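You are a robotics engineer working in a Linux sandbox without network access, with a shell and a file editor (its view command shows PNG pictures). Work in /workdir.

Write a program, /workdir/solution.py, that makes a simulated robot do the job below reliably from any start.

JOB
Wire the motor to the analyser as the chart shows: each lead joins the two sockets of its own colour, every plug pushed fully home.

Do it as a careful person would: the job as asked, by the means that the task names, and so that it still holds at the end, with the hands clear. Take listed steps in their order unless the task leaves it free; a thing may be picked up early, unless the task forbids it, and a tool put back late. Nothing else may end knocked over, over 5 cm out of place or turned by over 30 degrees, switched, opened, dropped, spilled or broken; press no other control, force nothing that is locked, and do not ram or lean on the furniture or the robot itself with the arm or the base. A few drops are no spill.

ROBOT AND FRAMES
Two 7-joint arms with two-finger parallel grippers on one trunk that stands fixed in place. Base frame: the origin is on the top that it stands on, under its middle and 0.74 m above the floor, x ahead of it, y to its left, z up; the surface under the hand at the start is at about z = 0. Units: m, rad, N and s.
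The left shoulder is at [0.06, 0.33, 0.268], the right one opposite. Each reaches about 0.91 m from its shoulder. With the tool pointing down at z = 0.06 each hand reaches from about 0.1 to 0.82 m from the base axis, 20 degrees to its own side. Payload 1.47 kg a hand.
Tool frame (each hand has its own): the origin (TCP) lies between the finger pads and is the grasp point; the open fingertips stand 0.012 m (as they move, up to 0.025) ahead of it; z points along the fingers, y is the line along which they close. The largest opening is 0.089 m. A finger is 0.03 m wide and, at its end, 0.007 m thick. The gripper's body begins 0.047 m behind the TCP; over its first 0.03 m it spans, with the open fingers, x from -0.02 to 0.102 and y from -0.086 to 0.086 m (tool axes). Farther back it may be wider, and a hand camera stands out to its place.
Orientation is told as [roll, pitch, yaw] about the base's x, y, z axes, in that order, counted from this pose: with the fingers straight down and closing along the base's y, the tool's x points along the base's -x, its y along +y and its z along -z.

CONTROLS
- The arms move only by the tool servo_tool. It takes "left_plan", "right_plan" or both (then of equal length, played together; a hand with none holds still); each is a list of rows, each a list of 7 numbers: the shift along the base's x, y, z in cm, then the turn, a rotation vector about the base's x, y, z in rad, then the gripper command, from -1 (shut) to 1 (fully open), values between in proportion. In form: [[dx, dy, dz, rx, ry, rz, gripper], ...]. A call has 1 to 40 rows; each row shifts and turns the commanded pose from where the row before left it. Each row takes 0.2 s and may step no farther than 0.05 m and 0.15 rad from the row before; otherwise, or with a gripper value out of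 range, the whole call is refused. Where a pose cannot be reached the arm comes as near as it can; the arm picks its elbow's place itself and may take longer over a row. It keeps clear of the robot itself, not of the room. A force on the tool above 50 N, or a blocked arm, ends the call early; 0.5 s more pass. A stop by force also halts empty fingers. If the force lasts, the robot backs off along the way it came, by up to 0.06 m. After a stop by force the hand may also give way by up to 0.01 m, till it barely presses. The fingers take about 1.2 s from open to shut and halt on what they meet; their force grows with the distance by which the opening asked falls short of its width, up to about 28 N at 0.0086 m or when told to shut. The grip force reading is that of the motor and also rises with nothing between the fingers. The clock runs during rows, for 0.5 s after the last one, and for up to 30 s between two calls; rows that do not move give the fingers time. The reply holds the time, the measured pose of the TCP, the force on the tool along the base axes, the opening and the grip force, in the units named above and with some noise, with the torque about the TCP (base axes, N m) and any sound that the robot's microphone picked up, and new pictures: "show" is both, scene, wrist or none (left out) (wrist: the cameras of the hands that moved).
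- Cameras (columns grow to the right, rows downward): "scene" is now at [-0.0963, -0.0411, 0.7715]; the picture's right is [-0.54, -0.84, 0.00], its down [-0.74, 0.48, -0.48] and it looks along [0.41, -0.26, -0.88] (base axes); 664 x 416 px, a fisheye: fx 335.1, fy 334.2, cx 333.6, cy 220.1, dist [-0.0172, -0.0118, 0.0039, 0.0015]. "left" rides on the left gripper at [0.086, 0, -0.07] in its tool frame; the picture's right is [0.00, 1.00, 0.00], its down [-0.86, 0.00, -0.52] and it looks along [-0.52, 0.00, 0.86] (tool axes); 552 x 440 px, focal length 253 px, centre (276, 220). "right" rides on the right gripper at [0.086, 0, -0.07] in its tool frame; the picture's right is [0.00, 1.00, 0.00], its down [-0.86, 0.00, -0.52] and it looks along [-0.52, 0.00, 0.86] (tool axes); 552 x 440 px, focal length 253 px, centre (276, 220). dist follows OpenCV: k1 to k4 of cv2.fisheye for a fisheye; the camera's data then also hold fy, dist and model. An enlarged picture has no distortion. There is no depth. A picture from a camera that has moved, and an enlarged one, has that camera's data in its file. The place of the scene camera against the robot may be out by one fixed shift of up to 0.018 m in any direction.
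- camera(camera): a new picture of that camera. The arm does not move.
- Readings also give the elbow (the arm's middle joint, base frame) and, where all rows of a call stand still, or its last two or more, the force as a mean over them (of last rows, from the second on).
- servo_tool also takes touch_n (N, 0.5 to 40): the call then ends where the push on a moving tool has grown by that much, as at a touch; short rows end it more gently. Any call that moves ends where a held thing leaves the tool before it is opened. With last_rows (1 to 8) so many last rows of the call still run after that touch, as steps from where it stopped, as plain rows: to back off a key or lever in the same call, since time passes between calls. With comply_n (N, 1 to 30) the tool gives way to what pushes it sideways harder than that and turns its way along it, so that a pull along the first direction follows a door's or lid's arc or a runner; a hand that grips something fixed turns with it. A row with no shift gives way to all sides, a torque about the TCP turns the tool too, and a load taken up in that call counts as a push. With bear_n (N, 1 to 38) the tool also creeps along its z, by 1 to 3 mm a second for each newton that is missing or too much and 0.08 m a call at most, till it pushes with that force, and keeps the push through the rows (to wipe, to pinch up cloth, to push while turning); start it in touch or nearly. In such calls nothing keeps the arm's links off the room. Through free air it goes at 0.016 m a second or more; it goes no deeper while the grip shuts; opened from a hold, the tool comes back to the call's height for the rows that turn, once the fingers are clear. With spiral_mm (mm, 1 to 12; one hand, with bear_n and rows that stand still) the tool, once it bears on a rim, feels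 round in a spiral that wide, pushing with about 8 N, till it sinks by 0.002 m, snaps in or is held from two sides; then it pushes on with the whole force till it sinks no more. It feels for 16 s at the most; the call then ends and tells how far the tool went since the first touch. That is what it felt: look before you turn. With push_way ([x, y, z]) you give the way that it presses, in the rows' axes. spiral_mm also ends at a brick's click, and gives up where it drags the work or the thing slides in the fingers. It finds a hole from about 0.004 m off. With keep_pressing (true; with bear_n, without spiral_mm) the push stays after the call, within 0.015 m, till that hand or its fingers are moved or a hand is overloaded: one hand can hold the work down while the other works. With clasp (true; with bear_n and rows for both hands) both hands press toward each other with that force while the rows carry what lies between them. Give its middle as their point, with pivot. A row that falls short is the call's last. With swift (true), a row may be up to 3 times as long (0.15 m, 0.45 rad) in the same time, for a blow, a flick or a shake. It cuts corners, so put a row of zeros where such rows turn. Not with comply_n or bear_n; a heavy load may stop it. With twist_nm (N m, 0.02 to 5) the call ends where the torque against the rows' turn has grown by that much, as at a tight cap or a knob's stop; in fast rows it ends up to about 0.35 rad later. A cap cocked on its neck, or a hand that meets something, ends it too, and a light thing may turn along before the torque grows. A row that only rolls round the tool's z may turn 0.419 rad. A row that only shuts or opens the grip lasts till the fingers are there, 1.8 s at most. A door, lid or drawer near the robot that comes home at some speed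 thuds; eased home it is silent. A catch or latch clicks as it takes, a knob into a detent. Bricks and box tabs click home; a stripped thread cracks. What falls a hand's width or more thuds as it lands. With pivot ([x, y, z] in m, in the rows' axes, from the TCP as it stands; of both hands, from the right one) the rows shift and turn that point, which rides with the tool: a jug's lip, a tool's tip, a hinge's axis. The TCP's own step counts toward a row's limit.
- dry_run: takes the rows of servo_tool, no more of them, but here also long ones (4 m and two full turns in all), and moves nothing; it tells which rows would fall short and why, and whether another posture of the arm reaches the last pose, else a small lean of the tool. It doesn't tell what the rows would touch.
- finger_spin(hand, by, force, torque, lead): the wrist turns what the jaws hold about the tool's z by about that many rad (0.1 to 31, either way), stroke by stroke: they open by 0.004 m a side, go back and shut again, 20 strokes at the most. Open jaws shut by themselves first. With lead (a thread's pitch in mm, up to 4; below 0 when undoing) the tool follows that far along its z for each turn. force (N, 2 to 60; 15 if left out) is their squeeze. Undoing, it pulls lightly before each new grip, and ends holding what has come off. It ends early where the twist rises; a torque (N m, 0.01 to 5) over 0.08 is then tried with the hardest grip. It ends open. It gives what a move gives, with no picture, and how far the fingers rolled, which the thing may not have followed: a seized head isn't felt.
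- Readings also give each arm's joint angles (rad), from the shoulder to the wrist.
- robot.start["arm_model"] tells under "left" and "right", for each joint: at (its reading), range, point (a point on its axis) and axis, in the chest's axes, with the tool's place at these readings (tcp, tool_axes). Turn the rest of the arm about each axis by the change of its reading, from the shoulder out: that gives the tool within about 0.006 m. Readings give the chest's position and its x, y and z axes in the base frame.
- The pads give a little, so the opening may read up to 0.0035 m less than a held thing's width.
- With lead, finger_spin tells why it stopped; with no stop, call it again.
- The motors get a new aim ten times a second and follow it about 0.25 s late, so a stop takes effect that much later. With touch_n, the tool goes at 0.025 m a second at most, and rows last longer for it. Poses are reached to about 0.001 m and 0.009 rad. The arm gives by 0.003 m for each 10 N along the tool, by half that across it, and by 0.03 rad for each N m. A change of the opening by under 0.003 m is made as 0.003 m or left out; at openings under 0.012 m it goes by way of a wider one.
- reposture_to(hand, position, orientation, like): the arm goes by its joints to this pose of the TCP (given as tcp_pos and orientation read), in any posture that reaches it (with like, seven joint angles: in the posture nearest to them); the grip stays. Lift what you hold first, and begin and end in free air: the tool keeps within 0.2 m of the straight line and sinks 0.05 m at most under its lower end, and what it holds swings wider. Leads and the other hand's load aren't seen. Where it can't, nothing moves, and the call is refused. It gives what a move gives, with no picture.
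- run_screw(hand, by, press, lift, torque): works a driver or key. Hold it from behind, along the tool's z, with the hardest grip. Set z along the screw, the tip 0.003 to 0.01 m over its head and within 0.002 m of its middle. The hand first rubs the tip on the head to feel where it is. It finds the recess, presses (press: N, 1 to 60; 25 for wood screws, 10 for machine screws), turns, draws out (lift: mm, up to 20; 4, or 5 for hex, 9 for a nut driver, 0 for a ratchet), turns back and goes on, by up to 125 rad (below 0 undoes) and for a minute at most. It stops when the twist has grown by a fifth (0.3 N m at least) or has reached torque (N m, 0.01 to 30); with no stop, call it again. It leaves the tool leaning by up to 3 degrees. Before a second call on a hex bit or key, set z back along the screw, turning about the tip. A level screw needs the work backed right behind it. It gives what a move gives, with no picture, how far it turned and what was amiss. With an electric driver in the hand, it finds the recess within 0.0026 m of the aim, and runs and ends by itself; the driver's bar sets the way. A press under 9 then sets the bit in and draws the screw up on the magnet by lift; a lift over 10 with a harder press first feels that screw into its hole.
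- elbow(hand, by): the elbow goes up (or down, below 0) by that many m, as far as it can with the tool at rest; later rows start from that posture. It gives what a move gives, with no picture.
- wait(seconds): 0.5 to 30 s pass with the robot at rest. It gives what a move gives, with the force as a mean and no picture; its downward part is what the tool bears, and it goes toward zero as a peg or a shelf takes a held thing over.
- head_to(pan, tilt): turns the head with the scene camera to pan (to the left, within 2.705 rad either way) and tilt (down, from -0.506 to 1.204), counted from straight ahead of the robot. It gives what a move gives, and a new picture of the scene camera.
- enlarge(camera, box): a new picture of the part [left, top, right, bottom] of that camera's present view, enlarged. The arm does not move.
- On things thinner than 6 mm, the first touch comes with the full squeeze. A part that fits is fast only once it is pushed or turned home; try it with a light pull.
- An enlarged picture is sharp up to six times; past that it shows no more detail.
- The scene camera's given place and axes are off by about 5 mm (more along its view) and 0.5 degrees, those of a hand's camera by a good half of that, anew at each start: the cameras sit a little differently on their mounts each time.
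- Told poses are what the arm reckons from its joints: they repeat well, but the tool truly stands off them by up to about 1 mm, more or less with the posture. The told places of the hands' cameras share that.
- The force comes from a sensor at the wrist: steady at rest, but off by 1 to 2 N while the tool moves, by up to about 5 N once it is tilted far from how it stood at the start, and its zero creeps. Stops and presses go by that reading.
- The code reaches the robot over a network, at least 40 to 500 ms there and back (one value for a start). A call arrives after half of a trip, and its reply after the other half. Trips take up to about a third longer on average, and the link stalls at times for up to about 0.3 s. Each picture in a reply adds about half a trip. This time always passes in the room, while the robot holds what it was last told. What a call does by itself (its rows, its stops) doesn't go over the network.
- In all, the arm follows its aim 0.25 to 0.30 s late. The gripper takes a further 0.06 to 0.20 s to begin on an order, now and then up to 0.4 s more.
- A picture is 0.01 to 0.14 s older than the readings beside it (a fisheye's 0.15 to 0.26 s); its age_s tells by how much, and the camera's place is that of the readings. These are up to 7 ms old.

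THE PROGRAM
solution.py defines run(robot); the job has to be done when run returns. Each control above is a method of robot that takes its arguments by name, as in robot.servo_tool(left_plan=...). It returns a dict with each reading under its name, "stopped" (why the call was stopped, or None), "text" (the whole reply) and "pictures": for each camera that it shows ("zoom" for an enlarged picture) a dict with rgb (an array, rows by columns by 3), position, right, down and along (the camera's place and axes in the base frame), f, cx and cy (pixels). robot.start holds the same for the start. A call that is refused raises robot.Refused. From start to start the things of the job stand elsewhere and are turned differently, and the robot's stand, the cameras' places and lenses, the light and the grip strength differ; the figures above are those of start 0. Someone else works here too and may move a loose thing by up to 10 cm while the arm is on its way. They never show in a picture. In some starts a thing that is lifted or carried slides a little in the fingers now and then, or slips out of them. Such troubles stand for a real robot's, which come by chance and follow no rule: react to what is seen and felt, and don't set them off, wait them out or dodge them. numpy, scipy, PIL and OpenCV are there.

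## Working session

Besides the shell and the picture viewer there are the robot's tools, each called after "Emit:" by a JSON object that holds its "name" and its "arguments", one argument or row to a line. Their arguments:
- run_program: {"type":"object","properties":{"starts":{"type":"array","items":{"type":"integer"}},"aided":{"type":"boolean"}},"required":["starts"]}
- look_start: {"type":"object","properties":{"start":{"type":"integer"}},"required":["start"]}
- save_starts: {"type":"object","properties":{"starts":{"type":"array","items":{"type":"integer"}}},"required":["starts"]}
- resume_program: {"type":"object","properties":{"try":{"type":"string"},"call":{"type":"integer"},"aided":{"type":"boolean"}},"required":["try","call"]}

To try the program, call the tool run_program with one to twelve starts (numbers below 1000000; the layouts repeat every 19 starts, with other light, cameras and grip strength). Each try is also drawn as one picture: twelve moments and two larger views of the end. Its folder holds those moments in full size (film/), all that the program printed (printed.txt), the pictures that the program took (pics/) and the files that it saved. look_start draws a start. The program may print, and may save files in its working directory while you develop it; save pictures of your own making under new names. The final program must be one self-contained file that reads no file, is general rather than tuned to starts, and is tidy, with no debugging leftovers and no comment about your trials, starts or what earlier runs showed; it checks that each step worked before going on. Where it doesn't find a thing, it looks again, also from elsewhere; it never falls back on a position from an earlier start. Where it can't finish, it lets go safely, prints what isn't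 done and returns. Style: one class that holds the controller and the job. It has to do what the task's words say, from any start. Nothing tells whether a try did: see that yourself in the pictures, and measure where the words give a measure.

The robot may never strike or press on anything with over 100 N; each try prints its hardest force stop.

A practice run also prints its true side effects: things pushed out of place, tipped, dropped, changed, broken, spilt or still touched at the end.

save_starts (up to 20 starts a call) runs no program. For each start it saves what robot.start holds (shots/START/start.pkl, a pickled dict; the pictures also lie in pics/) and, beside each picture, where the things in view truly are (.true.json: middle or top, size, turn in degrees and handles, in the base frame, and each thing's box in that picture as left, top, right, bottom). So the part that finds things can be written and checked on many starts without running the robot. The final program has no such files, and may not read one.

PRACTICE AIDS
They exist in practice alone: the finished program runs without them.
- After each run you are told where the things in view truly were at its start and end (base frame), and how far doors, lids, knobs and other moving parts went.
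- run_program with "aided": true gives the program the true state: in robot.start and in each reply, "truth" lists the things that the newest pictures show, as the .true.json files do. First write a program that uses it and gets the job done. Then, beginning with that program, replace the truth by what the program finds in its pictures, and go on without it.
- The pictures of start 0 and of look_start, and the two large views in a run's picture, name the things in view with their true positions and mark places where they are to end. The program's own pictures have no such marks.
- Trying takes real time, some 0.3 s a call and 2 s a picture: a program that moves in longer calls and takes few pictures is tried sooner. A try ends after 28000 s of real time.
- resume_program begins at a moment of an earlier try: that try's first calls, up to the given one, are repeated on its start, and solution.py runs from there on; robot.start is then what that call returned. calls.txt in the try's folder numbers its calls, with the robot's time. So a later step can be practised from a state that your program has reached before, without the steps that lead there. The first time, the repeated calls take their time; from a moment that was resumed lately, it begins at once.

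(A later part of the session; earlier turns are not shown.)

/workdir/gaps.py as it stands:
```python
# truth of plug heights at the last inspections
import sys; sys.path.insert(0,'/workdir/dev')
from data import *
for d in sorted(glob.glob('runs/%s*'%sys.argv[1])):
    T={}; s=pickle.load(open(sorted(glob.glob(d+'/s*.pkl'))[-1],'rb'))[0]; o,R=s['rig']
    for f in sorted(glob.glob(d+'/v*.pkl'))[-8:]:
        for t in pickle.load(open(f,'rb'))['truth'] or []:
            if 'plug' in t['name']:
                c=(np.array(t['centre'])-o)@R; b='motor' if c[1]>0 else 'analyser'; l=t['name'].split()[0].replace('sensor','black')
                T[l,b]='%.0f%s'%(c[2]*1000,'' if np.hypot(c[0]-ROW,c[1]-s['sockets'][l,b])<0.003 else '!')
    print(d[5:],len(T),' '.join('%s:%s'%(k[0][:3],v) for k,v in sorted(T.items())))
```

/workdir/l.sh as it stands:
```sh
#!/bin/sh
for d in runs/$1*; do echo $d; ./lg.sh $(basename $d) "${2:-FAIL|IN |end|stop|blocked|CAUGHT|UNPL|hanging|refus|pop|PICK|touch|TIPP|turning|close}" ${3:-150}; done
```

```bash
cd /workdir/dev; cat parts/45_survey.py parts/50_find.py; cat stub.py; cat ed.py; cat gaps.py; cat l.sh
```

```text
    # ------------------------------------------------------------------ the bench

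    def find_room(self, view):
        """Takes the table's left and far edges for walls, and finds the chart's foot."""
        grid = level_grid((0.4, 0.05, 0), (0.6, 0.75), 0.004)
        green = paint(sample(view, grid), "green")
        top = cv2.morphologyEx(np.uint8(green > 0.5), cv2.MORPH_OPEN, np.ones((5, 5)))
        _, labels, stats, _ = cv2.connectedComponentsWithStats(top)
        points = grid[(labels > 0) & (stats[labels, cv2.CC_STAT_AREA] > 0.1 * top.sum())][:, :2]
        yaw = np.radians((cv2.minAreaRect(points.astype(np.float32))[2] + 45) % 90 - 45)
        axes = about(2, yaw)
        high = np.percentile(points @ axes[:2, :2], 99.7, axis=0)
        self.room = [box(*corners) for corners in POST_BOXES]
        self.room += [box((high[0], -2, -1), (3, 2, 2), axes=axes), box((-2, high[1], -1), (2, 3, 2), axes=axes)]
        w = CHART_HALF
        foot = stencil(0.004, (-0.02, 0.016, -w - 0.025, w + 0.025, -1), (0, 0.016, -w, w, 1))
        score, yaws = search(paint(sample(view, grid), "white") - green, foot, np.radians(np.arange(-40, 41, 2)))
        cell = np.unravel_index(score.argmax(), score.shape)
        if score[cell] < 0.9:
            raise RuntimeError("the chart is not seen")
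        board = about(2, yaws[cell]) @ about(1, CHART_LEAN)
        self.room.append(box((0, -w, 0), (0.1, w, CHART_LENGTH), grid[cell], board))

    def find_rig(self, view):
        """Finds the rig anew by its white blocks and coloured rings."""
        grid = level_grid((0.32, 0, FACE), (0.3, 0.42), 0.003)
        colours = sample(view, grid)
        blocks = stencil(0.003, (-0.07, 0.07, -0.155, 0.155, -1),
                         (-0.06, -0.02, 0.014, 0.142, 1), (-0.06, 0.058, -0.142, -0.012, 1))
        rings = stencil(0.003, (ROW - 0.016, ROW + 0.016, -0.14, 0.14, -1),
                        *((ROW - 0.007, ROW + 0.007, y - 0.007, y + 0.007, 1) for y in sum(ROUND_SOCKETS.values(), ())))
        best = -np.inf
        for yaw in np.radians(np.arange(-45, 46, 2.5)):
            score = search(paint(colours, "white"), blocks, [yaw])[0] + search(paint(colours, "vivid"), rings, [yaw])[0]
            if score.max() > best:
                cell = np.unravel_index(score.argmax(), score.shape)
                best, pose = score[cell], (grid[cell] - FACE * UP, about(2, yaw))
        if best < 0.6:
            raise RuntimeError("the rig is not seen")
        return pose

    def fit_rig(self, views, rig, reaches=NEAR):
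        """The rig's pose fitted to views, and the best share of its marks that a view shows in place."""
        parts = rig_parts()
        x, shares = fit(lambda x: [(view, parts, nudged(rig, x)) for view in views],
                        [0.005, 0.005, 0.001, 0.002, 0.002, 0.02], reaches)
        return nudged(rig, x), max(shares)

    def calibrate(self, hand):
        """Finds how a hand's camera sits on its mount, from two views of the rig that are free of glare."""
        origin, axes = self.rig
        found = []
        for turn in np.pi * np.array([0, 1, 0.5, -0.5, 0.75, -0.75]):
            row, yaw = origin + axes @ (ROW, 0, FACE), heading(axes[:, 0]) + turn
            wanted = sum(share > 0.4 for _, _, share in found) < 2
            if wanted and any(self.look_from(hand, row, yaw, far) for far in (0.27, 0.33)):
                view = self.zoom(hand, origin + FACE * UP, 0.45)
                found.append((view, *self.fit_rig([view], self.find_rig(view), ROUGH)))
        self.park(hand)
        found = [find for find in found if find[2] > 0.15]
        if not found:
            raise RuntimeError("the %s hand gets no view of the rig" % hand)
        views, poses, _ = zip(*found)
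        rig, parts = (np.mean([p for p, _ in poses], 0) * (1, 1, 0), about(2, heading(poses[0][1][:, 0]))), rig_parts()

        def arrange(x):
            p, R = nudged(rig, np.r_[x[:2], 0, 0, 0, x[2]])
            slacks = x[9:].reshape(-1, 3)
            return [(corrected(view, x[3:9]), parts, (p + slack, R)) for view, slack in zip(views, slacks)]

        x, shares = fit(arrange, [0.01, 0.01, 0.05] + [0.003] * 3 + [0.005] * 3 + [0.0005] * 3 * len(views), ROUGH)
        if sum(shares) < 0.6 * sum(share for _, _, share in found):
            raise RuntimeError("the %s hand's views of the rig disagree" % hand)
        self.mount_error[hand] += x[3:9]
        self.rig = nudged(rig, np.r_[x[:2], 0, 0, 0, x[2]])
        return [corrected(view, x[3:9]) for view in views]

    def overview(self, x=0.24):
        """Enlarged views of the left and the right half of the bench."""
        for hand in HANDS:
            self.park(hand)
        return [self.zoom("scene", np.array([x, y, 0]), 0.5) for y in (0.21, -0.21)]

    def survey(self):
        """Clears the view, finds the bench, sets the cameras right and reads the sockets' colours."""
        side = max((self.balls("left", self.joints("left"))[:, 1] + BALL_RADIUS).max(), 0.47) + 0.025
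        self.room = self.room[:len(POST_BOXES)] + [box((-2, side, -1), (2, 3, 2))]
        for hand in HANDS:
            self.park(hand)
        self.now = self.robot.head_to(pan=0, tilt=1.15)
        whole = self.see("scene")
        self.find_room(whole)
        self.rig = self.find_rig(whole)
        close = [view for hand in HANDS for view in self.calibrate(hand)]
        whole, halves, parts = self.see("scene"), self.overview(), rig_parts()
        offset = np.r_[self.rig[0] - self.find_rig(whole)[0], 0, 0, 0]
        x, shares = fit(lambda x: [(corrected(view, offset + x), parts, self.rig) for view in halves],
                        [0.01] * 3 + [0.009] * 3, ROUGH)
        if np.linalg.norm(offset) > 0.04 or max(shares) < 0.2:
            raise RuntimeError("the rig has moved")
        self.mount_error["scene"] += offset + x
        self.find_room(corrected(whole, offset + x))
        self.read_sockets(close + [corrected(view, offset + x) for view in halves])

    def read_sockets(self, views):
        origin, axes = self.rig
        for block, places in ROUND_SOCKETS.items():
            rings = np.array([solid((FACE, (ROW, y) + 0.0065 * circle(16))) for y in places]) @ axes.T + origin
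            seen = {lead: sum(paint(sample(view, rings), lead).mean(1) for view in views) for lead in PHASES}
            order = max(permutations(PHASES), key=lambda order: sum(seen[lead][k] for k, lead in enumerate(order)))
            if sum(seen[lead][k] > 0.2 for k, lead in enumerate(order)) < 2:
                raise RuntimeError("the sockets' colours are not seen")
            self.sockets.update({(lead, block): y for lead, y in zip(order, places)})
            self.sockets["black", block] = FLAT_SOCKETS[block]

    # ------------------------------------------------------------------ finding plugs

    def known_things(self):
        """The corners of what may look like a plug from above: the post, the chart, the rig's parts, plugs in place."""
        origin, axes = self.rig
        boxes = self.room[:len(POST_BOXES)] + self.room[-1:] + [box(*RIG_BOXES[-1], *self.rig)] + self.standing_plugs()
        return [box_corners(*b) for b in boxes] + [origin + corners @ axes.T for corners, _ in rig_parts()]

    def paint_map(self, view, lead, middle, known):
        """A picture of the lead's paint, of pin metal and of thick spots of the paint, without what is known."""
        if view["camera"] in HANDS:
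            known = known + [view["tcp"] + hull @ view["mount"].T for hull in finger_hulls(view["width"])]
        own = paint(view["image"], lead)
        metal = paint(view["image"], "silver" if lead == "black" else "gold") * (1 - own * (lead == "black"))
        for corners in known:
            if ((corners - view["position"]) @ view["axes"][:, 2] > 0.01).all():
                cv2.fillConvexPoly(own, cv2.convexHull(project(view, corners).clip(-2e4, 2e4).astype(np.int32)), 0)
        pixel = np.linalg.norm(middle - view["position"]) / view["f"]
        near, wide = (cv2.GaussianBlur(own, (0, 0), blur / pixel) for blur in (0.0035, 0.012))
        return view, cv2.GaussianBlur(np.dstack([own, metal, near - 0.7 * wide]), (0, 0), 0.0005 / pixel)

    def guesses(self, views, lead, middle, half, heights, tilts, known):
        """Rough poses of plugs round a point, best first."""
        maps = [self.paint_map(view, lead, middle, known) for view in views]
        plan = level_grid(middle * (1, 1, 0), half, 0.003)
        grid = np.stack([plan + z * UP for z in heights])
        thick = np.min([np.nan_to_num(sample(view, grid, colours)[..., 2]) for view, colours in maps], 0)
        cells = np.argwhere(thick > 0.3)
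        spots, rank = grid[tuple(cells.T)], thick[tuple(cells.T)]
        ways = np.array([(np.cos(yaw) * np.cos(tilt), np.sin(yaw) * np.cos(tilt), -np.sin(tilt))
                         for yaw in np.arange(0, 2 * np.pi, 0.17) for tilt in tilts])
        free = (1, 1, len(heights) > 1)
        found = []
        while len(spots) and len(found) < 16:
            spot = spots[rank.argmax()]
            others = np.linalg.norm(spots - spot, axis=1) > 0.014
            spots, rank = spots[others], rank[others]
            first = ways[likeness(maps, lead, np.tile(spot, (len(ways), 1)), ways).argmax()]
            for way in (first, first * (-1, -1, 1)):
                place = spot
                for wobble in (1, 0.5, 0.25):
                    places = place + np.r_[[(0, 0, 0)], self.random.normal(0, 0.004 * wobble, (150, 3))] * free
                    tried = unit(way + np.r_[[(0, 0, 0)], self.random.normal(0, 0.25 * wobble, (150, 3))] * free)
                    score = likeness(maps, lead, places, tried)
                    place, way = places[score.argmax()], tried[score.argmax()]
                found.append((score.max(), (place + 0.012 * way, plug_axes(way))))
        return [pose for score, pose in sorted(found, key=lambda f: -f[0]) if score > 0.55]

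    def measure(self, views, lead, pose, lying=False, reaches=NEAR):
        """Fits a plug to the edges in views; older views may be off a little. Gives its pose and the share seen."""
        parts = plug_parts(lead)

        def place(x):
            p, R = nudged(pose, x)
            return (np.r_[p[:2], rest_height(parts, R) + x[6]] if lying else p), R

        def arrange(x):
            p, R = place(x)
            return [(view, parts, (p + shift, R)) for view, shift in zip(views, np.r_[0, 0, 0, x[7:]].reshape(-1, 3))]

        spread = [0.01, 0.01, 0.01, 0.2, 0.2, 0.25 if lead == "black" else 0.1, 0.0003]
        for view in views[1:]:
            spread += [0.001 if view["camera"] in HANDS else 0.003] * 3
        x, shares = fit(arrange, spread, reaches)
        return place(x), shares

    def loose_plugs(self, views, lead, middle, half, most=2):
        """The loose plugs of a lead round a point as (share of the outline seen, pose), best first."""
        found = []
        searches = [(views[:1], [0.0065], (0, 0.33)),
                    (views[:2], np.arange(0.007, 0.15, 0.004), np.arange(-0.6, 1.3, 0.3))]
        for used, heights, tilts in searches[:len(views)]:
            for p, R in self.guesses(used, lead, middle, half, heights, tilts, self.known_things())[:2 * most + 2]:
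                if any(share > 0.6 and np.linalg.norm(p - pose[0]) < 0.026 for share, pose in found):
                    continue
                for roll in (0, np.pi / 2) if lead == "black" else (0,):
                    pose, shares = self.measure(used, lead, (p, R @ about(2, roll)), len(used) == 1)
                    found.append((np.mean(shares), pose))
                    if found[-1][0] > 0.6:
                        break
            if sum(share > 0.6 for share, _ in found) >= most:
                break
        return distinct(sorted((f for f in found if f[0] > 0.3), key=lambda f: -f[0]), lambda f: f[1])[:most]

    def spot(self, views, lead, guess):
        """The pose of a plug that was seen near a guess, from a close view and an older one; or None."""
        pose, shares = self.measure(views, lead, guess)
        if shares[0] < 0.5 or min(shares) < 0.3:
            found = [pose for _, pose in self.loose_plugs(views, lead, guess[0], (0.06, 0.06))]
            if not found:
                return None
            pose = min(found, key=lambda pose: np.linalg.norm(pose[0] - guess[0]))
        return self.measure(views, lead, pose, True)[0] if is_lying(lead, pose) else pose

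    def hanging_plug(self, hand, lead, swing):
        """The pose of the plug at the catching place once it hangs still, or None.

        Two of the views have the table behind it, the third is level.
        """
        (p, R), tool = catching_way((CATCH_PLACE, pin_down(swing)))
        stands = [(p + 0.15 * UP + aside * R[:, 1], R) for aside in (0.045, -0.045)] + [(p, R)]
        heights = CATCH_PLACE[2] + np.arange(-0.08, 0.08, 0.004)
        for seconds, least in ((10, 0.3), (20, 0.3), (30, 0.0)):
            self.get_ready(hand, lead, [*stands, tool])
            self.now = self.robot.wait(seconds=seconds)
            views = []
            for stand in stands:
                self.glide(hand, stand)
                views.append(self.zoom(hand, CATCH_PLACE, 0.25))
            guesses = self.guesses(views[:2], lead, CATCH_PLACE, (0.09, 0.09), heights, (0.7, 1.1, 1.5), [])
            found = [self.measure(views, lead, (place, axes @ about(2, roll))) for place, axes in guesses[:2]
                     for roll in (np.arange(4) * np.pi / 4 if lead == "black" else (0,))]
            if found:
                pose, shares = self.measure(views, lead, max(found, key=lambda f: sum(f[1]))[0], reaches=ROUGH)
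                if min(shares) >= least and np.median(shares) > 0.3 and sum(shares) > 0.9 and pose[1][2, 2] < -0.1:
                    return pose
        return None

    def close_views(self, target, size, count):
        """Up to `count` views of a place, each from another side."""
        views = []
        for hand in nearest_hands(target):
            for yaw in np.pi * np.array([1, 0.5, -0.5, 0.75, -0.75, 0]):
                if len(views) < count and self.look_from(hand, target, yaw):
                    views.append(self.zoom(hand, target, size))
            self.park(hand)
        return views

    def search_for(self, lead):
        """Looks for a lead's plugs with the hands' cameras, all round the rig."""
        for offset in np.roll(HIDING_PLACES, self.setbacks[lead], 0):
            target = self.rig[0] + self.rig[1] @ offset
            views = self.close_views(target, 0.35, 2)
            found = self.loose_plugs(views, lead, target, (0.16, 0.16)) if views else []
            if any(share > 0.45 for share, _ in found):
                self.loose[lead] = [(pose, views[0]) for share, pose in found if share > 0.45]
                return

    def is_covered(self, lead):
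        """Whether the overview shows a lead in pieces, as when another one lies on it."""
        if len(self.loose[lead]) < 2:
            return True
        view = self.loose[lead][0][1]
        pieces = cv2.connectedComponents(np.uint8(paint(view["image"], lead) > 0.3))[1]
        bodies = project(view, np.array([p - 0.005 * R[:, 2] for (p, R), _ in self.loose[lead]]))
        columns, rows = bodies.astype(int).clip(0, np.array(pieces.shape[::-1]) - 1).T
        first, second = pieces[rows, columns]
        return first != second or first == 0
import sys; sys.path.insert(0,'/workdir/dev'); import devrun
def run(robot):
    if robot.start['t']>5: devrun.go(robot,resume=devrun.which(robot),lead=devrun.LEAD[0],setbacks=8,plugs=0)
    else: devrun.go(robot,setbacks=14)
def sub(p,*pairs):
    p='/workdir/dev/parts/'+p.replace('.py','')+'.py' if not p.startswith('dev') else '/workdir/'+p
    s=open(p).read()
    for a,b in pairs:
        if isinstance(a,tuple):
            i=s.index(a[0]); j=s.index(a[1],i) if a[1] else len(s); s=s[:i]+b+s[j:]
        else:
            assert s.count(a)==1,(p,a,s.count(a)); s=s.replace(a,b)
    open(p,'w').write(s)cat: gaps.py: No such file or directory
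cat: l.sh: No such file or directory
```

```bash
cd /workdir; ls; cat gaps.py l.sh endpics.py; cat dev/devrun.py; ls runs | tail -40
```

```text
__pycache__
build.sh
ca.py
cords.py
creep.py
depth.py
depth2.py
dev
e1.py
endpics.py
fk.sh
fl.py
gaps.py
hist.py
homes.py
insp.py
insp2.py
jt.py
l.sh
last.sh
lg.sh
mon.sh
mont.py
ov.py
pics
reach.py
rigs.py
runs
sc.py
shots
show.py
slides.py
slides2.py
snaps.py
solution.py
st1.py
start0
t1.py
t2.py
tmp
tw.py
tw2.py
# truth of plug heights at the last inspections
import sys; sys.path.insert(0,'/workdir/dev')
from data import *
for d in sorted(glob.glob('runs/%s*'%sys.argv[1])):
    T={}; s=pickle.load(open(sorted(glob.glob(d+'/s*.pkl'))[-1],'rb'))[0]; o,R=s['rig']
    for f in sorted(glob.glob(d+'/v*.pkl'))[-8:]:
        for t in pickle.load(open(f,'rb'))['truth'] or []:
            if 'plug' in t['name']:
                c=(np.array(t['centre'])-o)@R; b='motor' if c[1]>0 else 'analyser'; l=t['name'].split()[0].replace('sensor','black')
                T[l,b]='%.0f%s'%(c[2]*1000,'' if np.hypot(c[0]-ROW,c[1]-s['sockets'][l,b])<0.003 else '!')
    print(d[5:],len(T),' '.join('%s:%s'%(k[0][:3],v) for k,v in sorted(T.items())))
#!/bin/sh
for d in runs/$1*; do echo $d; ./lg.sh $(basename $d) "${2:-FAIL|IN |end|stop|blocked|CAUGHT|UNPL|hanging|refus|pop|PICK|touch|TIPP|turning|close}" ${3:-150}; done
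import sys,glob,cv2,numpy as np
rows=[]
for r in sys.argv[1:]:
    for d in sorted(glob.glob('runs/%s*'%r)):
        P=sorted(glob.glob(d+'/pics/*.png'),key=lambda f:int(f.split('/')[-1].split('_')[0]))[-8:]
        import json
        H=[p for p in P if json.load(open(p[:-4]+'.json'))['position'][2]<0.5][-2:]
        ims=[cv2.resize(cv2.imread(p),(640,510)) for p in H]
        cv2.putText(ims[0],d[5:],(5,20),0,0.7,(0,0,255),2); rows.append(np.hstack(ims))
cv2.imwrite('tmp/m.png',np.vstack(rows))
"Wraps the job with logging; never part of the final program."
import sys,pickle,time,os,glob,traceback,json
import job
from job import *
np.set_printoptions(precision=4,suppress=True,linewidth=200)
LOG=[]
def print(*a,**k):
    import builtins
    if not LOG: LOG.append(open('log.txt','w'))
    builtins.print(*a,file=LOG[0],flush=True)
job.print=lambda *a:None
class Proxy:
    def __init__(s,r,n=0): s.r=r; s.n=n; s.start=r.start; s.Refused=r.Refused; s.truth=None; s.last=r.start
    def __getattr__(s,k):
        f=getattr(s.r,k)
        def g(**a):
            try: o=f(**a)
            except s.Refused as e:
                print('   #%d refused %s %s'%(s.n,k,e),{k:(np.round(v,3).tolist() if k!='hand' else v) for k,v in a.items() if 'plan' not in k},[s.last[h+'_joint angles'] for h in HANDS]); raise
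            s.n+=1
            if k=='reposture_to' and np.abs(np.subtract(o[a['hand']+'_joint angles'],a['like'])).max()>0.2: print('   #%d STRAYED'%s.n,np.round(a['like'],2),o[a['hand']+'_joint angles'])
            if 'left_joint angles' in o:
                s.last=o; open('joints.txt','a').write('%d %s %s\n'%(s.n,k,json.dumps([o[h+x] for h in HANDS for x in ('_joint angles','_tcp_pos','_ft_force','_width')])))
            if o.get('truth'): s.truth=o['truth']
            if o.get('stopped') and 'as much as' not in o['stopped']: print('   #%d stop: %s'%(s.n,o['stopped'][:110]))
            h=[l for l in o['text'].split('\n') if 'heard' in l]
            if h: print('   #%d %s'%(s.n,h))
            return o
        return g
def ps(pose):
    p,R=pose; return '[%.4f %.4f %.4f] h%.0f t%.1f r%.0f'%(*p,np.degrees(heading(R[:,2])),np.degrees(-np.arcsin(R[2,2])),np.degrees(heading(plug_axes(R[:,2]).T@R[:,0])))
def hs(h): return '[%.1f %.1f %.1f] b%.1f'%(*(h[0]@h[1]*1000),np.degrees(np.arctan2(h[1][0,2],h[1][2,2])))
class Dev(Wiring):
    def say(s,*a): print('#%d t%.0f'%(s.robot.n,s.now['t']),*a,flush=True)
    def true(s,lead,pose):
        T=[t for t in (s.robot.truth or []) if 'plug' in t['name'] and t['name'].startswith(lead.replace('black','sensor'))]
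        if not T: return ''
        c=pose[0]-pose[1][:,2]*(0.0125 if lead=='black' else 0.01); t=min(T,key=lambda t:np.linalg.norm(c-t['centre']))
        return '| err %s true yaw%.0f tilt%.0f'%(((c-t['centre'])*1000).round(1),t['yaw']+90,90-t['tilt'])
    def as_view(s,camera,picture):
        v=super().as_view(camera,picture); v['n']=getattr(s.robot,'n',0)
        pickle.dump(dict({k:x for k,x in v.items() if k not in('image','rgb')},truth=s.robot.truth),open('v%04d.pkl'%v['n'],'wb')); return v
    def dump(s,tag):
        st={k:v for k,v in s.__dict__.items() if k not in('robot','now','last_view','troubles','shs')}
        st['loose']={k:[(p,dict(v,image=None,rgb=None)) for p,v in L] for k,L in s.loose.items()}
        st['last_view']={k:dict(v,image=np.zeros(v['image'].shape,np.uint8),rgb=None) for k,v in s.last_view.items()}
        pickle.dump((st,{k:v for k,v in s.now.items() if k!='pictures'}),open('s%04d.pkl'%s.robot.n,'wb')); s.say('==',tag)
    def calibrate(s,h): r=super().calibrate(h); s.say('cal',h,s.mount_error[h],s.rig[0],np.round(SH[-1],2)); return r
    def rake(s,h,way): super().rake(h,way); s.say('RAKED'); s.zoom(h,s.pose(h)[0]-0.04*UP,0.15)
    def attempt(s,step,*a):
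        def f(*a):
            try: step(*a)
            except s.troubles as e:
                s.say('FAIL',type(e).__name__[:3],e,[f.name+':%d'%f.lineno for f in traceback.extract_tb(e.__traceback__) if 'job.py' in f.filename]); s.see('scene'); raise
        return super().attempt(f,*a)
    def take_stock(s,*a):
        s.now=s.robot.wait(seconds=0.5); s.dump('')
        t=time.process_time(); r=super().take_stock(*a); s.say('stock',' '.join('%s%d%s'%(k[:3],len(v),'c'*bool(len(v)==2 and s.is_covered(k))) for k,v in s.loose.items()),'%.1fs'%(time.process_time()-t))
        if s.plugged:
            for y in (0.08,-0.08): s.zoom('scene',s.rig[0]+s.rig[1]@(ROW,y,FACE+0.02),0.15)
        if s.robot.n>=LIMIT[0] or len(s.plugged)>=LIMIT[1]: raise KeyboardInterrupt
    def advance(s,lead):
        if sum(s.setbacks.values())>LIMIT[2]: raise KeyboardInterrupt
        s.now=s.robot.wait(seconds=0.5); s.dump(lead); s.see('scene'); super().advance(lead)
    def pick_up(s,lead): super().pick_up(lead); s.say('PICKED',lead,np.round(s.tried[-1][1],2),[(h,g.width) for h,g in s.grips.items() if g])
    def catch(s,holder,lead):
        super().catch(holder,lead); h=OTHER[holder]; g=s.grips[h]; s.zoom(h,s.pose(h)[0]-0.02*UP,0.12); s.say('CAUGHT',h,'w%.4f'%g.width,hs(g.held),s.true(lead,joined(s.pose(h),g.held)))
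    def tip_out(s,hand): super().tip_out(hand); s.say('TIPPED',hand,s.pose(hand)[1][:,2]); s.see('scene')
    def turning(s,h,a,b,**k):
        if sys._getframe(1).f_code.co_name=='present': s.say('turning %.2f -> %.2f'%(a,b))
        return super().turning(h,a,b,**k)
    def close_in(s,hand,lead,plug,tool):
        r=super().close_in(hand,lead,plug,tool); P=joined(s.pose(hand),r); s.say('close',((P[0]-plug[0])*1000).round(1),np.round(SH[-1],2),'flat%.2f'%np.linalg.norm(turn_between(tool[1],s.pose(hand)[1])),s.true(lead,P)); return r
    def swing_elbow(s,h,*a): q=s.joints(h); super().swing_elbow(h,*a); s.say('SWUNG',h,q.round(2),s.joints(h).round(2))
    def tuck(s,hand): super().tuck(hand); s.say('TUCKED',hand); s.see(hand)
    def put_down(s,lead): super().put_down(lead); s.say('PUT DOWN'); s.see('scene')
    def hand_over(s,hand): super().hand_over(hand); s.say('HANDED',hand)
    def unplug(s,hand,lead): super().unplug(hand,lead); s.say('UNPLUGGED',hand)
    def hanging_plug(s,hand,lead,swing):
        r=super().hanging_plug(hand,lead,swing)
        if r is None: s.say('hanging NONE',np.round(max(s.shs,key=sum,default=[]),2)); return
        s.say('hanging',((r[0]-CATCH_PLACE)*1000).round(),'tilt%.0f'%np.degrees(np.arccos(-r[1][2,2])),'to%.0f'%np.degrees(heading(r[1][:,2])),'x%.0f'%(np.degrees(heading(r[1][:,0]))%180),np.round(max(s.shs,key=sum),2),s.true(lead,r)); return r
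    shs=[]
    def guesses(s,*a): s.shs=[]; return super().guesses(*a)
    def measure(s,*a,**k): r=super().measure(*a,**k); s.sh=np.round(r[1],2); s.shs=s.shs+[r[1]]; return r
    def spot(s,views,lead,*a): r=super().spot(views,lead,*a); s.say('spot',r and ps(r),s.sh,r and s.true(lead,r)); return r
    def glide(s,hand,*poses,**o):
        try: return super().glide(hand,*poses,**o)
        except RuntimeError as e:
            if 'not free' in str(e):
                import data; s.say('  blocked',data.whyway(s,hand,s.joints(hand),[s.pose(hand),*poses]),s.joints(hand).round(2))
            raise
    def look_at_socket(s,hand,grip,socket,rig,**a):
        r=super().look_at_socket(hand,grip,socket,rig,**a); P=joined(s.pose(hand),grip.held); tip=P[0]+PIN[socket[0]]*P[1][:,2]
        hole=s.socket_pose(socket,r[0])[0]; way=hole+r[1]*(tip-hole)[2]/r[1][2]-tip
        s.say('look',hs(grip.held),s.true(socket[0],P)[1:],'z%.1f'%((tip[2]-FACE)*1000),'way',(way@r[0][1]*1000)[:2].round(1),'blind',((s.socket_pose(socket)[0]-tip)@r[0][1]*1000)[:2].round(1),np.round(SH[-3]+SH[-2]+SH[-1],2)); return r
    def press(s,hand,idle,most):
        s.plog=[]; r=super().press(hand,idle,most); z0=s.plog[0][0]
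        if most>6: s.say('  press',most,s.snapped,'z0 %.1f'%z0,' '.join('%.1f:%.0f,%.0f,%.0f'%(z-z0,*(f-idle)) for z,f in s.plog)); s.plog=None; return r
    def peck(s,hand,place,depth):
        r=super().peck(hand,place,depth); s.say('peck',((s.pose(hand)[0]-place[0])*1000).round(1)); return r
    plog=None
    def play(s,hand,rows,**o):
        r=super().play(hand,rows,**o)
        if s.plog is not None: s.plog.append((s.pose(hand)[0][2]*1000,s.force(hand)))
        if r and o.get('touch_n',0) not in (0,5): s.say('  touch',o['touch_n'],s.pose(hand)[0],s.force(hand))
        return r
    def gap_under(s,view,rig,socket):
        r=super().gap_under(view,rig,socket); s.gl.append('%s %s(%.2f)'%(socket[0][:3],r if r is None else '%.1f'%(r*1000),SH[-1][0])); return r
    def inspect(s,hand): s.gl=[]; super().inspect(hand); s.say('GAPS',hand,*s.gl)
    def push_home(s,hand,grip,socket,seat,idle):
        super().push_home(hand,grip,socket,seat,idle); s.zoom(hand,seat[0]+0.02*UP,0.12); s.say('IN',socket,s.true(socket[0],seat))
SH=[]
_fit=job.fit
def fit2(*a,**k): r=_fit(*a,**k); SH.append([float(x) for x in r[1]]); del SH[:-3]; return r
job.fit=fit2
LIMIT=[10**6,9,6]
def go(robot,resume=None,plugs=9,setbacks=5,lead=None):
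    LIMIT[1:]=plugs,setbacks
    try:
        if resume:
            w=load(robot,*resume); w.now=robot.start; w.setbacks=dict.fromkeys(LEADS,0); w.survey=lambda:None
            w.dump=lambda tag,d=w.dump:(w.__dict__.pop('survey',0),w.__dict__.pop('dump',0),d(tag))
            if lead: w.wire(lead); w.survey=lambda:None; w.dump=lambda tag,d=w.dump:(w.__dict__.pop('survey',0),w.__dict__.pop('dump',0),d(tag))
        else: w=Dev(Proxy(robot))
        w.run()
    except KeyboardInterrupt:
        pass
    w.say('end',len(w.plugged),w.setbacks); w.see('scene')
def load(robot,run,n):
    f=max(f for f in glob.glob('/workdir/runs/%s*/s*.pkl'%run) if int(f[-8:-4])<=n)
    st,now=pickle.load(open(f,'rb'))
    w=Dev.__new__(Dev); w.__dict__.update(st); w.robot=Proxy(robot,n); w.now=robot.start; w.troubles=(RuntimeError,ValueError,cv2.error,robot.Refused)
    w.__dict__.setdefault('visits',[])
    for g in w.grips.values():
        if g: g.__dict__.setdefault('catches',0)
    if isinstance(w.plugged,list): w.plugged=dict.fromkeys(w.plugged,0.0)
    for h in HANDS:
        if w.width(h)<0.018: w.opening[h]=0.0
    return w
def side_cam(w,hand,target,dirs,dist=0.42):
    for d in dirs:
        a=unit(d); r=unit(np.cross(a,UP)); c,s=np.cos(0.5435),np.sin(0.5435)
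        R=np.column_stack([r,np.cross(a,r),a])@np.array([[0,1,0],[-c,0,-s],[-s,0,c]])
        if w.go_to(hand,target-dist*a-R@CAMERA_PLACE,R): return True
LEAD=[None]
def which(robot):
    "finds the run and call that a resumed robot stands at"
    q=np.r_[robot.start['left_joint angles'],robot.start['right_joint angles']]; best=[]
    for f in sorted(glob.glob('/workdir/runs/*/log.txt'))[-40:]:
        for l in open(f):
            a=l.split()
            if len(a)>2 and a[2]=='==' and abs(float(a[1][1:])-robot.start['t'])<3:
                now=pickle.load(open(f[:-7]+'s%04d.pkl'%int(a[0][1:]),'rb'))[1]
                best.append((np.abs(q-np.r_[now['left_joint angles'],now['right_joint angles']]).max()+0.01*abs(now['t']-robot.start['t']),f.split('/')[-2],int(a[0][1:]),(a[3:] or [None])[0]))
    _,run,n,LEAD[0]=min(best,key=lambda b:b[0]); print('resuming',run,n); return run,n
066_start187
066_start188
067_start1005
067_start1006
067_start1007
067_start1008
067_start1009
067_start1010
067_start1011
067_start1012
067_start1013
067_start1014
067_start1015
067_start1016
068_start1017
068_start1018
068_start1019
068_start1020
068_start1021
068_start1022
068_start1023
068_start1029
068_start1033
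068_start1034
068_start1037
068_start1040
069_start1007
069_start1017
069_start1019
069_start1022
069_start1023
069_start1029
069_start193
069_start200
069_start205
069_start206
069_start208
069_start209
070_start193
071_start1029
```

```bash
cd /workdir; cat runs/068_start1022/printed.txt; grep -v "press\|peck\|look" runs/069_start1022/log.txt | cut -c1-200 | head -50; ls runs/069_start1022/pics | head -30; ls runs/068_start1022/pics | head -30
```

```text
setback: no black plug can be reached
setback: no black plug can be reached
setback: no black plug can be reached
setback: no black plug can be reached
#9 t16 cal left [ 0.0025 -0.0002 -0.0004  0.0053 -0.0006  0.0001] [ 0.2812 -0.0403  0.    ] [0.79 0.52]
#14 t26 cal right [-0.0009  0.0039  0.0049  0.0032 -0.0062 -0.0011] [ 0.2797 -0.0417  0.    ] [0.62 0.45]
#18 t28 == 
#20 t28 stock bla2c yel2 blu2 ora2 1.5s
#21 t32 == blue
#25 t39 spot [0.0402 -0.1787 0.0066] h179 t2.6 r3 [0.87 0.48] | err [-1.8  0.1  1. ] true yaw179 tilt0
#28 t48   touch 7 [ 0.0673 -0.1789  0.0291] [0.8 0.3 1.4]
#31 t58 PICKED blue [3.14 0.7  0.03] [('right', 0.0129)]
#32 t59 == blue
#46 t94 hanging [17.  6. -2.] tilt9 to158 x141 [0.61 0.67 0.52] | err [ 0.7  0.4 -0.6] true yaw52 tilt81
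#52 t105 close [-0.  0.  0.] [0.72] flat0.00 | err [ 0.7  0.4 -0.6] true yaw52 tilt81
#56 t110 CAUGHT left w0.0135 [-10.6 0.0 31.3] b34.9 | err [-0.   1.4 -1.2] true yaw62 tilt89
#57 t111 == blue
#71 t140 HANDED right
#72 t142 == blue
#83 t160 hanging [-15.   8.   4.] tilt33 to40 x54 [0.68 0.66 0.69] | err [-0.9  1.2 -1.6] true yaw229 tilt58
#89 t171 close [ 0.  0. -0.] [0.48] flat0.00 | err [-0.9  1.2 -1.6] true yaw229 tilt58
#93 t175 CAUGHT right w0.0135 [-11.1 0.0 31.4] b35.0 | err [-0.4  1.2 -1.6] true yaw221 tilt89
#94 t176 == blue
   #145 ['heard: snap']
#149 t269 IN ('blue', 'analyser') | err [-0.6 -0.6 -1. ] true yaw-74 tilt88
#155 t285 == blue
   #201 ['heard: snap']
#208 t366 IN ('blue', 'motor') | err [-0.7  0.7  0. ] true yaw-14 tilt89
#216 t386 GAPS left blu 0.0(0.16)
#220 t391 GAPS right blu 0.0(0.13)
#221 t392 == 
#223 t392 stock bla1 yel2 blu0 ora2 1.1s
#226 t396 == orange
#230 t402 spot [0.2257 0.2268 0.0068] h169 t0.6 r7 [0.65 0.7 ] | err [ 0.5 -0.   0.9] true yaw170 tilt0
#236 t420 PICKED orange [3.14 0.   0.03] [('right', 0.0129)]
#237 t421 == orange
#252 t458 hanging [-10.  31. -10.] tilt2 to-53 x63 [0.81 0.88 0.72] | err [ 1.2  0.8 -0.8] true yaw107 tilt88
#258 t468 close [0. 0. 0.] [0.9] flat0.00 | err [ 1.2  0.8 -0.8] true yaw107 tilt88
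#262 t473 CAUGHT left w0.0129 [-11.2 0.0 31.1] b34.8 | err [ 0.6  0.5 -0.6] true yaw116 tilt89
#263 t474 == orange
#277 t505 HANDED right
#278 t506 == orange
#289 t524 hanging [-7.  5. -3.] tilt22 to74 x73 [0.75 0.65 0.5 ] | err [-0.8  0.4  0.7] true yaw216 tilt68
#295 t535 close [0. 0. 0.] [0.71] flat0.00 | err [-0.8  0.4  0.7] true yaw216 tilt68
#299 t540 CAUGHT right w0.0132 [-11.5 0.0 31.2] b35.0 | err [-0.   0.8  0.8] true yaw203 tilt89
#300 t541 == orange
   #355 ['heard: snap']
#360 t639 IN ('orange', 'analyser') | err [-0.7 -0.7  0. ] true yaw264 tilt89
#366 t654 == orange
   #410 ['heard: snap']
#416 t733 IN ('orange', 'motor') | err [0.2 0.6 0. ] true yaw35 tilt90
#424 t752 GAPS left blu 0.0(0.17) ora 0.0(0.26)
#428 t759 GAPS right blu 0.0(0.13) ora 0.0(0.20)
#429 t760 == 
000_left.json
000_left.png
000_right.json
000_right.png
000_scene.json
000_scene.png
003_scene.json
003_scene.png
004_scene.json
004_scene.png
006_zoom.json
006_zoom.png
009_zoom.json
009_zoom.png
013_zoom.json
013_zoom.png
015_zoom.json
015_zoom.png
018_scene.json
018_scene.png
019_zoom.json
019_zoom.png
020_zoom.json
020_zoom.png
022_zoom.json
022_zoom.png
023_zoom.json
023_zoom.png
026_scene.json
026_scene.png
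000_left.json
000_left.png
000_right.json
000_right.png
000_scene.json
000_scene.png
003_scene.json
003_scene.png
004_scene.json
004_scene.png
006_zoom.json
006_zoom.png
009_zoom.json
009_zoom.png
012_zoom.json
012_zoom.png
015_zoom.json
015_zoom.png
017_scene.json
017_scene.png
018_zoom.json
018_zoom.png
019_zoom.json
019_zoom.png
020_zoom.json
020_zoom.png
021_zoom.json
021_zoom.png
025_zoom.json
025_zoom.png
```

```bash
cd /workdir; cat dev/data.py; cat dev/parts/16_plugs.py
```

```text
import sys,pickle,json,time,types,glob,os; sys.path[:0]=['/workdir/dev','/workdir']
from job import *
import job
from mont import mont
np.set_printoptions(precision=4,suppress=True,linewidth=200)
def W(s=0): return Wiring(types.SimpleNamespace(Refused=KeyError,start=pickle.load(open(f'/workdir/shots/{s%19}/start.pkl','rb'))))
def truth(s): return json.load(open(f'/workdir/shots/{s%19}/pics/000_scene.true.json'))['things']
def load(f,cam='scene'):
    p=json.load(open(f[:-4]+'.json')); p={k:(np.array(v) if isinstance(v,list) else v) for k,v in p.items()}
    p['rgb']=cv2.imread(f)[...,::-1].copy()
    v=dict(p,camera=cam,axes=np.column_stack([p['right'],p['down'],p['along']]),image=np.float32(p['rgb'])/255,mount=np.eye(3))
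    if cam!='scene':
        c,s=np.cos(0.5435),np.sin(0.5435)
        v['mount']=v['axes']@np.array([[0,1,0],[-c,0,-s],[-s,0,c]]); v['tcp']=v['position']-v['mount']@CAMERA_PLACE; v['width']=0.03
    return v
def thaw(v): return dict(v,image=levelled(v['rgb']))
def draw(view,items,scale=1,crop=None,reach=None):
    im=cv2.resize(view['rgb'][...,::-1],None,fx=scale,fy=scale,interpolation=cv2.INTER_CUBIC); allp=[]
    for parts,pose in items:
        pts,n,k=outline(view,parts,pose); uv=project(view,pts@pose[1].T+pose[0])*scale; allp.append(uv)
        for u in uv:
            if np.abs(u).max()<1e4: cv2.circle(im,(int(u[0]),int(u[1])),1,(255,0,255),-1)
        if reach:
            _,_,f,st,_=edges(view,parts,pose,reach)
            for u,a in zip(f*scale,st):
                if a>0.3: cv2.circle(im,(int(u[0]),int(u[1])),1,(255,255,0),-1)
    if crop:
        c=np.vstack(allp).mean(0); im=cv2.getRectSubPix(im,(crop,crop),(float(c[0]),float(c[1])))
    return im
def why(w,hand,q,floor=0.0):
    "name of the tightest constraint for one posture"
    b=w.balls(hand,q); mv=BALL_LINK>=2; c=b[mv]; r=(BALL_RADIUS+BALL_MARGIN)[mv]; L=BALL_LINK[mv]; out={}
    names=['post']*3+['wall']*(len(w.room)-4)+['chart']+['rig']*3+['plug']*18
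    for n,bx in zip(names,w.obstacles()):
        g=box_gap(c,[bx])-r; out['%s%d'%(n,L[g.argmin()])]=min(g.min(),out.get('%s%d'%(n,L[g.argmin()]),1))
    o=HANDS[hand=='left']; ob=w.balls(o,w.joints(o)); out['arm']=(np.linalg.norm(c[:,None]-ob,axis=-1)-BALL_RADIUS-0.02-r[:,None]).min()
    g=c[:,2]-r; out['table%d'%L[g.argmin()]]=g.min()
    i,j=SELF_PAIRS; out['self']=(np.linalg.norm(b[i]-b[j],axis=-1)-BALL_RADIUS[i]-BALL_RADIUS[j]-0.01).min()
    lo,hi=w.limits[hand].T; e=np.minimum(q-lo,hi-q); out['q%d'%(e.argmin()+1)]=0.15*(e.min()-0.04)
    k=min(out,key=out.get); return k,out[k]
def whyway(w,hand,q,poses):
    worst=(why(w,hand,q),0); S=steps(poses,0.035,0.2)
    for n,(p,R) in enumerate(S):
        a=w.follow(hand,q,p,R); c=why(w,hand,a); sm=0.2*(0.55-np.abs(a-q).max()); q=a
        if sm<c[1]: c=('jump',sm)
        if c[1]<worst[0][1]: worst=(c,(n+1)/len(S))
        if c[1]<-0.03: break
    return '%s:%.0f@%.1f'%(worst[0][0],worst[0][1]*1000,worst[1])
def rundir(run): return sorted(glob.glob('/workdir/runs/%s*'%run))[0]
def picfile(run,n):
    d=rundir(run); calls=[int(l.split()[0]) for l in open(d+'/calls.txt') if l.split()[3] in('head_to','camera','enlarge')]
    fs=[f for f in sorted(glob.glob(d+'/pics/*.png'),key=lambda f:int(os.path.basename(f).split('_')[0])) if '/000_' not in f]
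    return dict(zip(calls[::-1],fs[::-1]))[n]
def V(run,n):
    v=pickle.load(open('%s/v%04d.pkl'%(rundir(run),n),'rb')); v['rgb']=cv2.imread(picfile(run,n))[...,::-1].copy(); return thaw(v)
def S(run,n):
    st,now=pickle.load(open('%s/s%04d.pkl'%(rundir(run),n),'rb')); w=Wiring.__new__(Wiring); w.__dict__.update(st); w.now=now; w.bench=None; return w
def SN(run,n):
    "state of the last dump with the joints of call n"
    d=rundir(run); w=S(run,max(s for s in (int(f[-8:-4]) for f in glob.glob(d+'/s*.pkl')) if s<=n)); w.now=dict(w.now)
    j=[json.loads(l.split(' ',2)[2]) for l in open(d+'/joints.txt') if int(l.split()[0])<=n][-1]
    for k,h in enumerate(HANDS):
        q=np.array(j[4*k]); p,R=w.forward(h,q); w.now[h+'_joint angles']=q; w.now[h+'_tcp_pos']=j[4*k+1]; w.now[h+'_orientation']=Rotation.from_matrix(R@TOOL_DOWN).as_euler('xyz'); w.now[h+'_width']=j[4*k+3]
    return w

def plug_axes(direction, roll=0.0):
    """Axes of a plug whose pin points that way: x upward, y level but for the roll."""
    across = unit(np.cross(direction, UP + 1e-6))
    return np.column_stack([np.cross(across, direction), across, direction]) @ about(2, roll)


def pin_down(swing):
    """Axes of an upright plug whose x, the side of the hand that holds it, is swung from straight ahead."""
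    return about(2, swing) @ np.diag([1, -1, -1])


def good_hold():
    """A plug's pose in the tool's axes, in the grip for putting it in."""
    return inverse((GRIP_PLACE, about(1, -SLANT)))


def free_end(tool, held):
    """About where the free plug of a lead hangs: the cord leaves the held one backward and arches down."""
    p, R = joined(tool, held)
    outward = unit(-R[:, 2] * (1, 1, 0))
    return p + 0.06 * outward - (0.335 + 0.06 * R[2, 2]) * UP


def faced(plug, swing):
    """An upright plug turned about its pin till its x is swung so far from straight ahead."""
    p, R = plug
    across = unit(np.cross(R[:, 2], pin_down(swing)[:, 0]))
    return p, np.column_stack([np.cross(across, R[:, 2]), across, R[:, 2]])


def catching_way(plug, most=0.5):
    """The tool's poses before and at a hanging plug. The hand follows the plug's lean only so far."""
    p, R = plug
    lean, roll = np.arcsin(R[2, :2])
    axes = R @ about(1, -beyond(lean, (-most, 0.1))) @ about(0, beyond(roll, (-most - 0.25, most + 0.25)))
    place, tool = joined((p + 0.016 * (axes - R)[:, 2], axes), inverse(good_hold()))
    return [(place + 0.1 * axes[:, 0], tool), (place, tool)]


def facings(hand, lead, plug):
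    """The swings from which a hanging plug can be gripped, and what its lean counts against each.

    A pin that leans toward the hand counts most, because its cord then bends into the hand's way.
    """
    swings = np.arange(-0.5, 3.5, 0.15)
    if lead == "black":
        swings = SIDE[hand] * heading(plug[1][:, 1]) % np.pi + np.pi * np.arange(-2.5, 1)
    leans = np.array([faced(plug, SIDE[hand] * swing)[1][2, 0] for swing in swings])
    return swings, 7 * np.maximum(leans - 0.07, 0) + 3 * np.maximum(-0.38 - leans, 0)


def awkwardness(swings):
    """What counts against catching with these swings."""
    outside = np.abs(beyond(swings, CATCH_SWINGS))
    return outside + 10 * np.maximum(outside - 0.25, 0)


def twist_between(tool, plug):
    """The turn about a flat plug's pin that brings a tool's pads square to its narrow sides."""
    x, y, _ = tool[1][:, 1] @ plug[1]
    return np.arctan(x / y) * plug[1][:, 2]


def pitch_of(axes):
    """The angle between the fingers and the pin of a plug whose axes are given in the tool's."""
    return np.arctan2(axes[0, 2], axes[2, 2])


def seen_slide(view, lead, plug):
    """How far ahead of a pose's shoulder a plug's body is seen to end, and how clearly."""
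    along = np.arange(-0.018, 0.0191, 0.0005)
    spots = np.array([[(0.0055, y, z) for z in along] for y in np.linspace(-0.005, 0.005, 11)])
    colours = np.nan_to_num(sample(view, plug[0] + spots @ plug[1].T), nan=1.0)
    bright = colours.max(-1) + 0.02
    if lead == "black":
        body = (paint(colours, lead) * ramp(bright / np.median(bright[:, :20]), 2.6, 1.6)).mean(0)
    else:
        body = paint(colours / (bright + 0.05)[..., None], SHADED[lead]).mean(0)
    end = 5 + np.cumsum(body - 0.58)[4:-8].argmax()
    return along[end] - 0.00025, body[:end][-16:].mean() - body[end:end + 8].mean()


def is_shown(view, lead, plug):
    """Whether a view has a lead's paint where the body of a plug would be."""
    spots = np.array([(0, y, -z) for y in np.linspace(-0.004, 0.004, 5) for z in np.linspace(0.012, 0.024, 7)])
    colours = sample(view, plug[0] + spots @ plug[1].T)
    if lead != "black":
        colours = colours / (colours.max(-1, keepdims=True) + 0.07)
    return paint(colours, SHADED[lead]).mean() > 0.3


def is_handy(hand, plug, others):
    """Whether a lying lead bends from a plug to the side from which a hand brings it to the rig without a twist."""
    return all(np.cross(plug[1][:, 2], p - plug[0])[2] * SIDE[hand] < 0 for p, _ in others)


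def rest_height(parts, axes):
    return -min((corners @ axes[2]).min() for corners, _ in parts)


def is_lying(lead, plug):
    return plug[0][2] - rest_height(plug_parts(lead), plug[1]) < 0.007


def distinct(finds, pose_of=lambda find: find):
    """The finds without those that repeat the plug of an earlier one."""
    bodies = [p - 0.012 * R[:, 2] for p, R in map(pose_of, finds)]
    return [find for k, find in enumerate(finds) if all(np.linalg.norm(bodies[k] - b) > 0.011 for b in bodies[:k])]


def finger_hulls(width):
    """Convex parts of the gripper that its own camera sees, in tool axes."""
    hulls = [[(x, y, z) for x in (-0.04, 0.036) for y in (-0.06, 0.06) for z in (-0.06, -0.04)]]
    for side in (-1, 1):
        inner = width / 2 - 0.001
        finger = [(inner, -0.02), (inner, 0.026), (inner + 0.01, 0.026), (inner + 0.017, 0.02), (inner + 0.02, -0.03)]
        links = [(inner, -0.012), (inner + 0.02, -0.012), (0.088, -0.05), (0.01, -0.05)]
        hulls += [[(x, side * y, z) for x in (-0.017, 0.017) for y, z in part] for part in (finger, links)]
    return [np.array(hull) for hull in hulls]


def box_corners(centre, axes, half):
    return centre + np.array([(x, y, z) for x in (-1, 1) for y in (-1, 1) for z in (-1, 1)]) * half @ axes.T


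def likeness(maps, lead, middles, directions):
    """How well plugs with these body middles and pin directions agree with the paint maps of views."""
    half = 0.0085 if lead == "black" else 0.0065
    pin = 0.004 if lead == "black" else 0.0
    inside = [(s, t * half) for s in (-0.009, -0.003, 0.003, 0.009) for t in (-0.65, 0, 0.65)]
    inside += [(-0.015, -0.002), (-0.015, 0.002), (-0.019, 0), (-0.023, 0), (-0.028, 0)]
    outside = [(s, t * (half + 0.003)) for s in (-0.009, 0, 0.009) for t in (-1, 1)]
    outside += [(s, t) for s in (-0.019, 0.017, 0.021) for t in (-0.006, 0.006)] + [(0.031, 0), (0.035, 0)]
    metal = [(s, t * pin) for s in (0.016, 0.019) for t in (-1, 1)]
    s, t = np.array(inside + outside + metal).T
    a, b = len(inside), len(inside) + len(outside)
    score = 0
    for view, colours in maps:
        side = unit(np.cross(directions, middles - view["position"]))
        points = middles[:, None] + s[:, None] * directions[:, None] + t[:, None] * side[:, None]
        seen = np.nan_to_num(sample(view, points, colours))
        score = score + seen[:, :a, 0].mean(1) - seen[:, a:b, 0].mean(1) + 0.25 * seen[:, b:, 1].mean(1)
    return score / len(maps)
```

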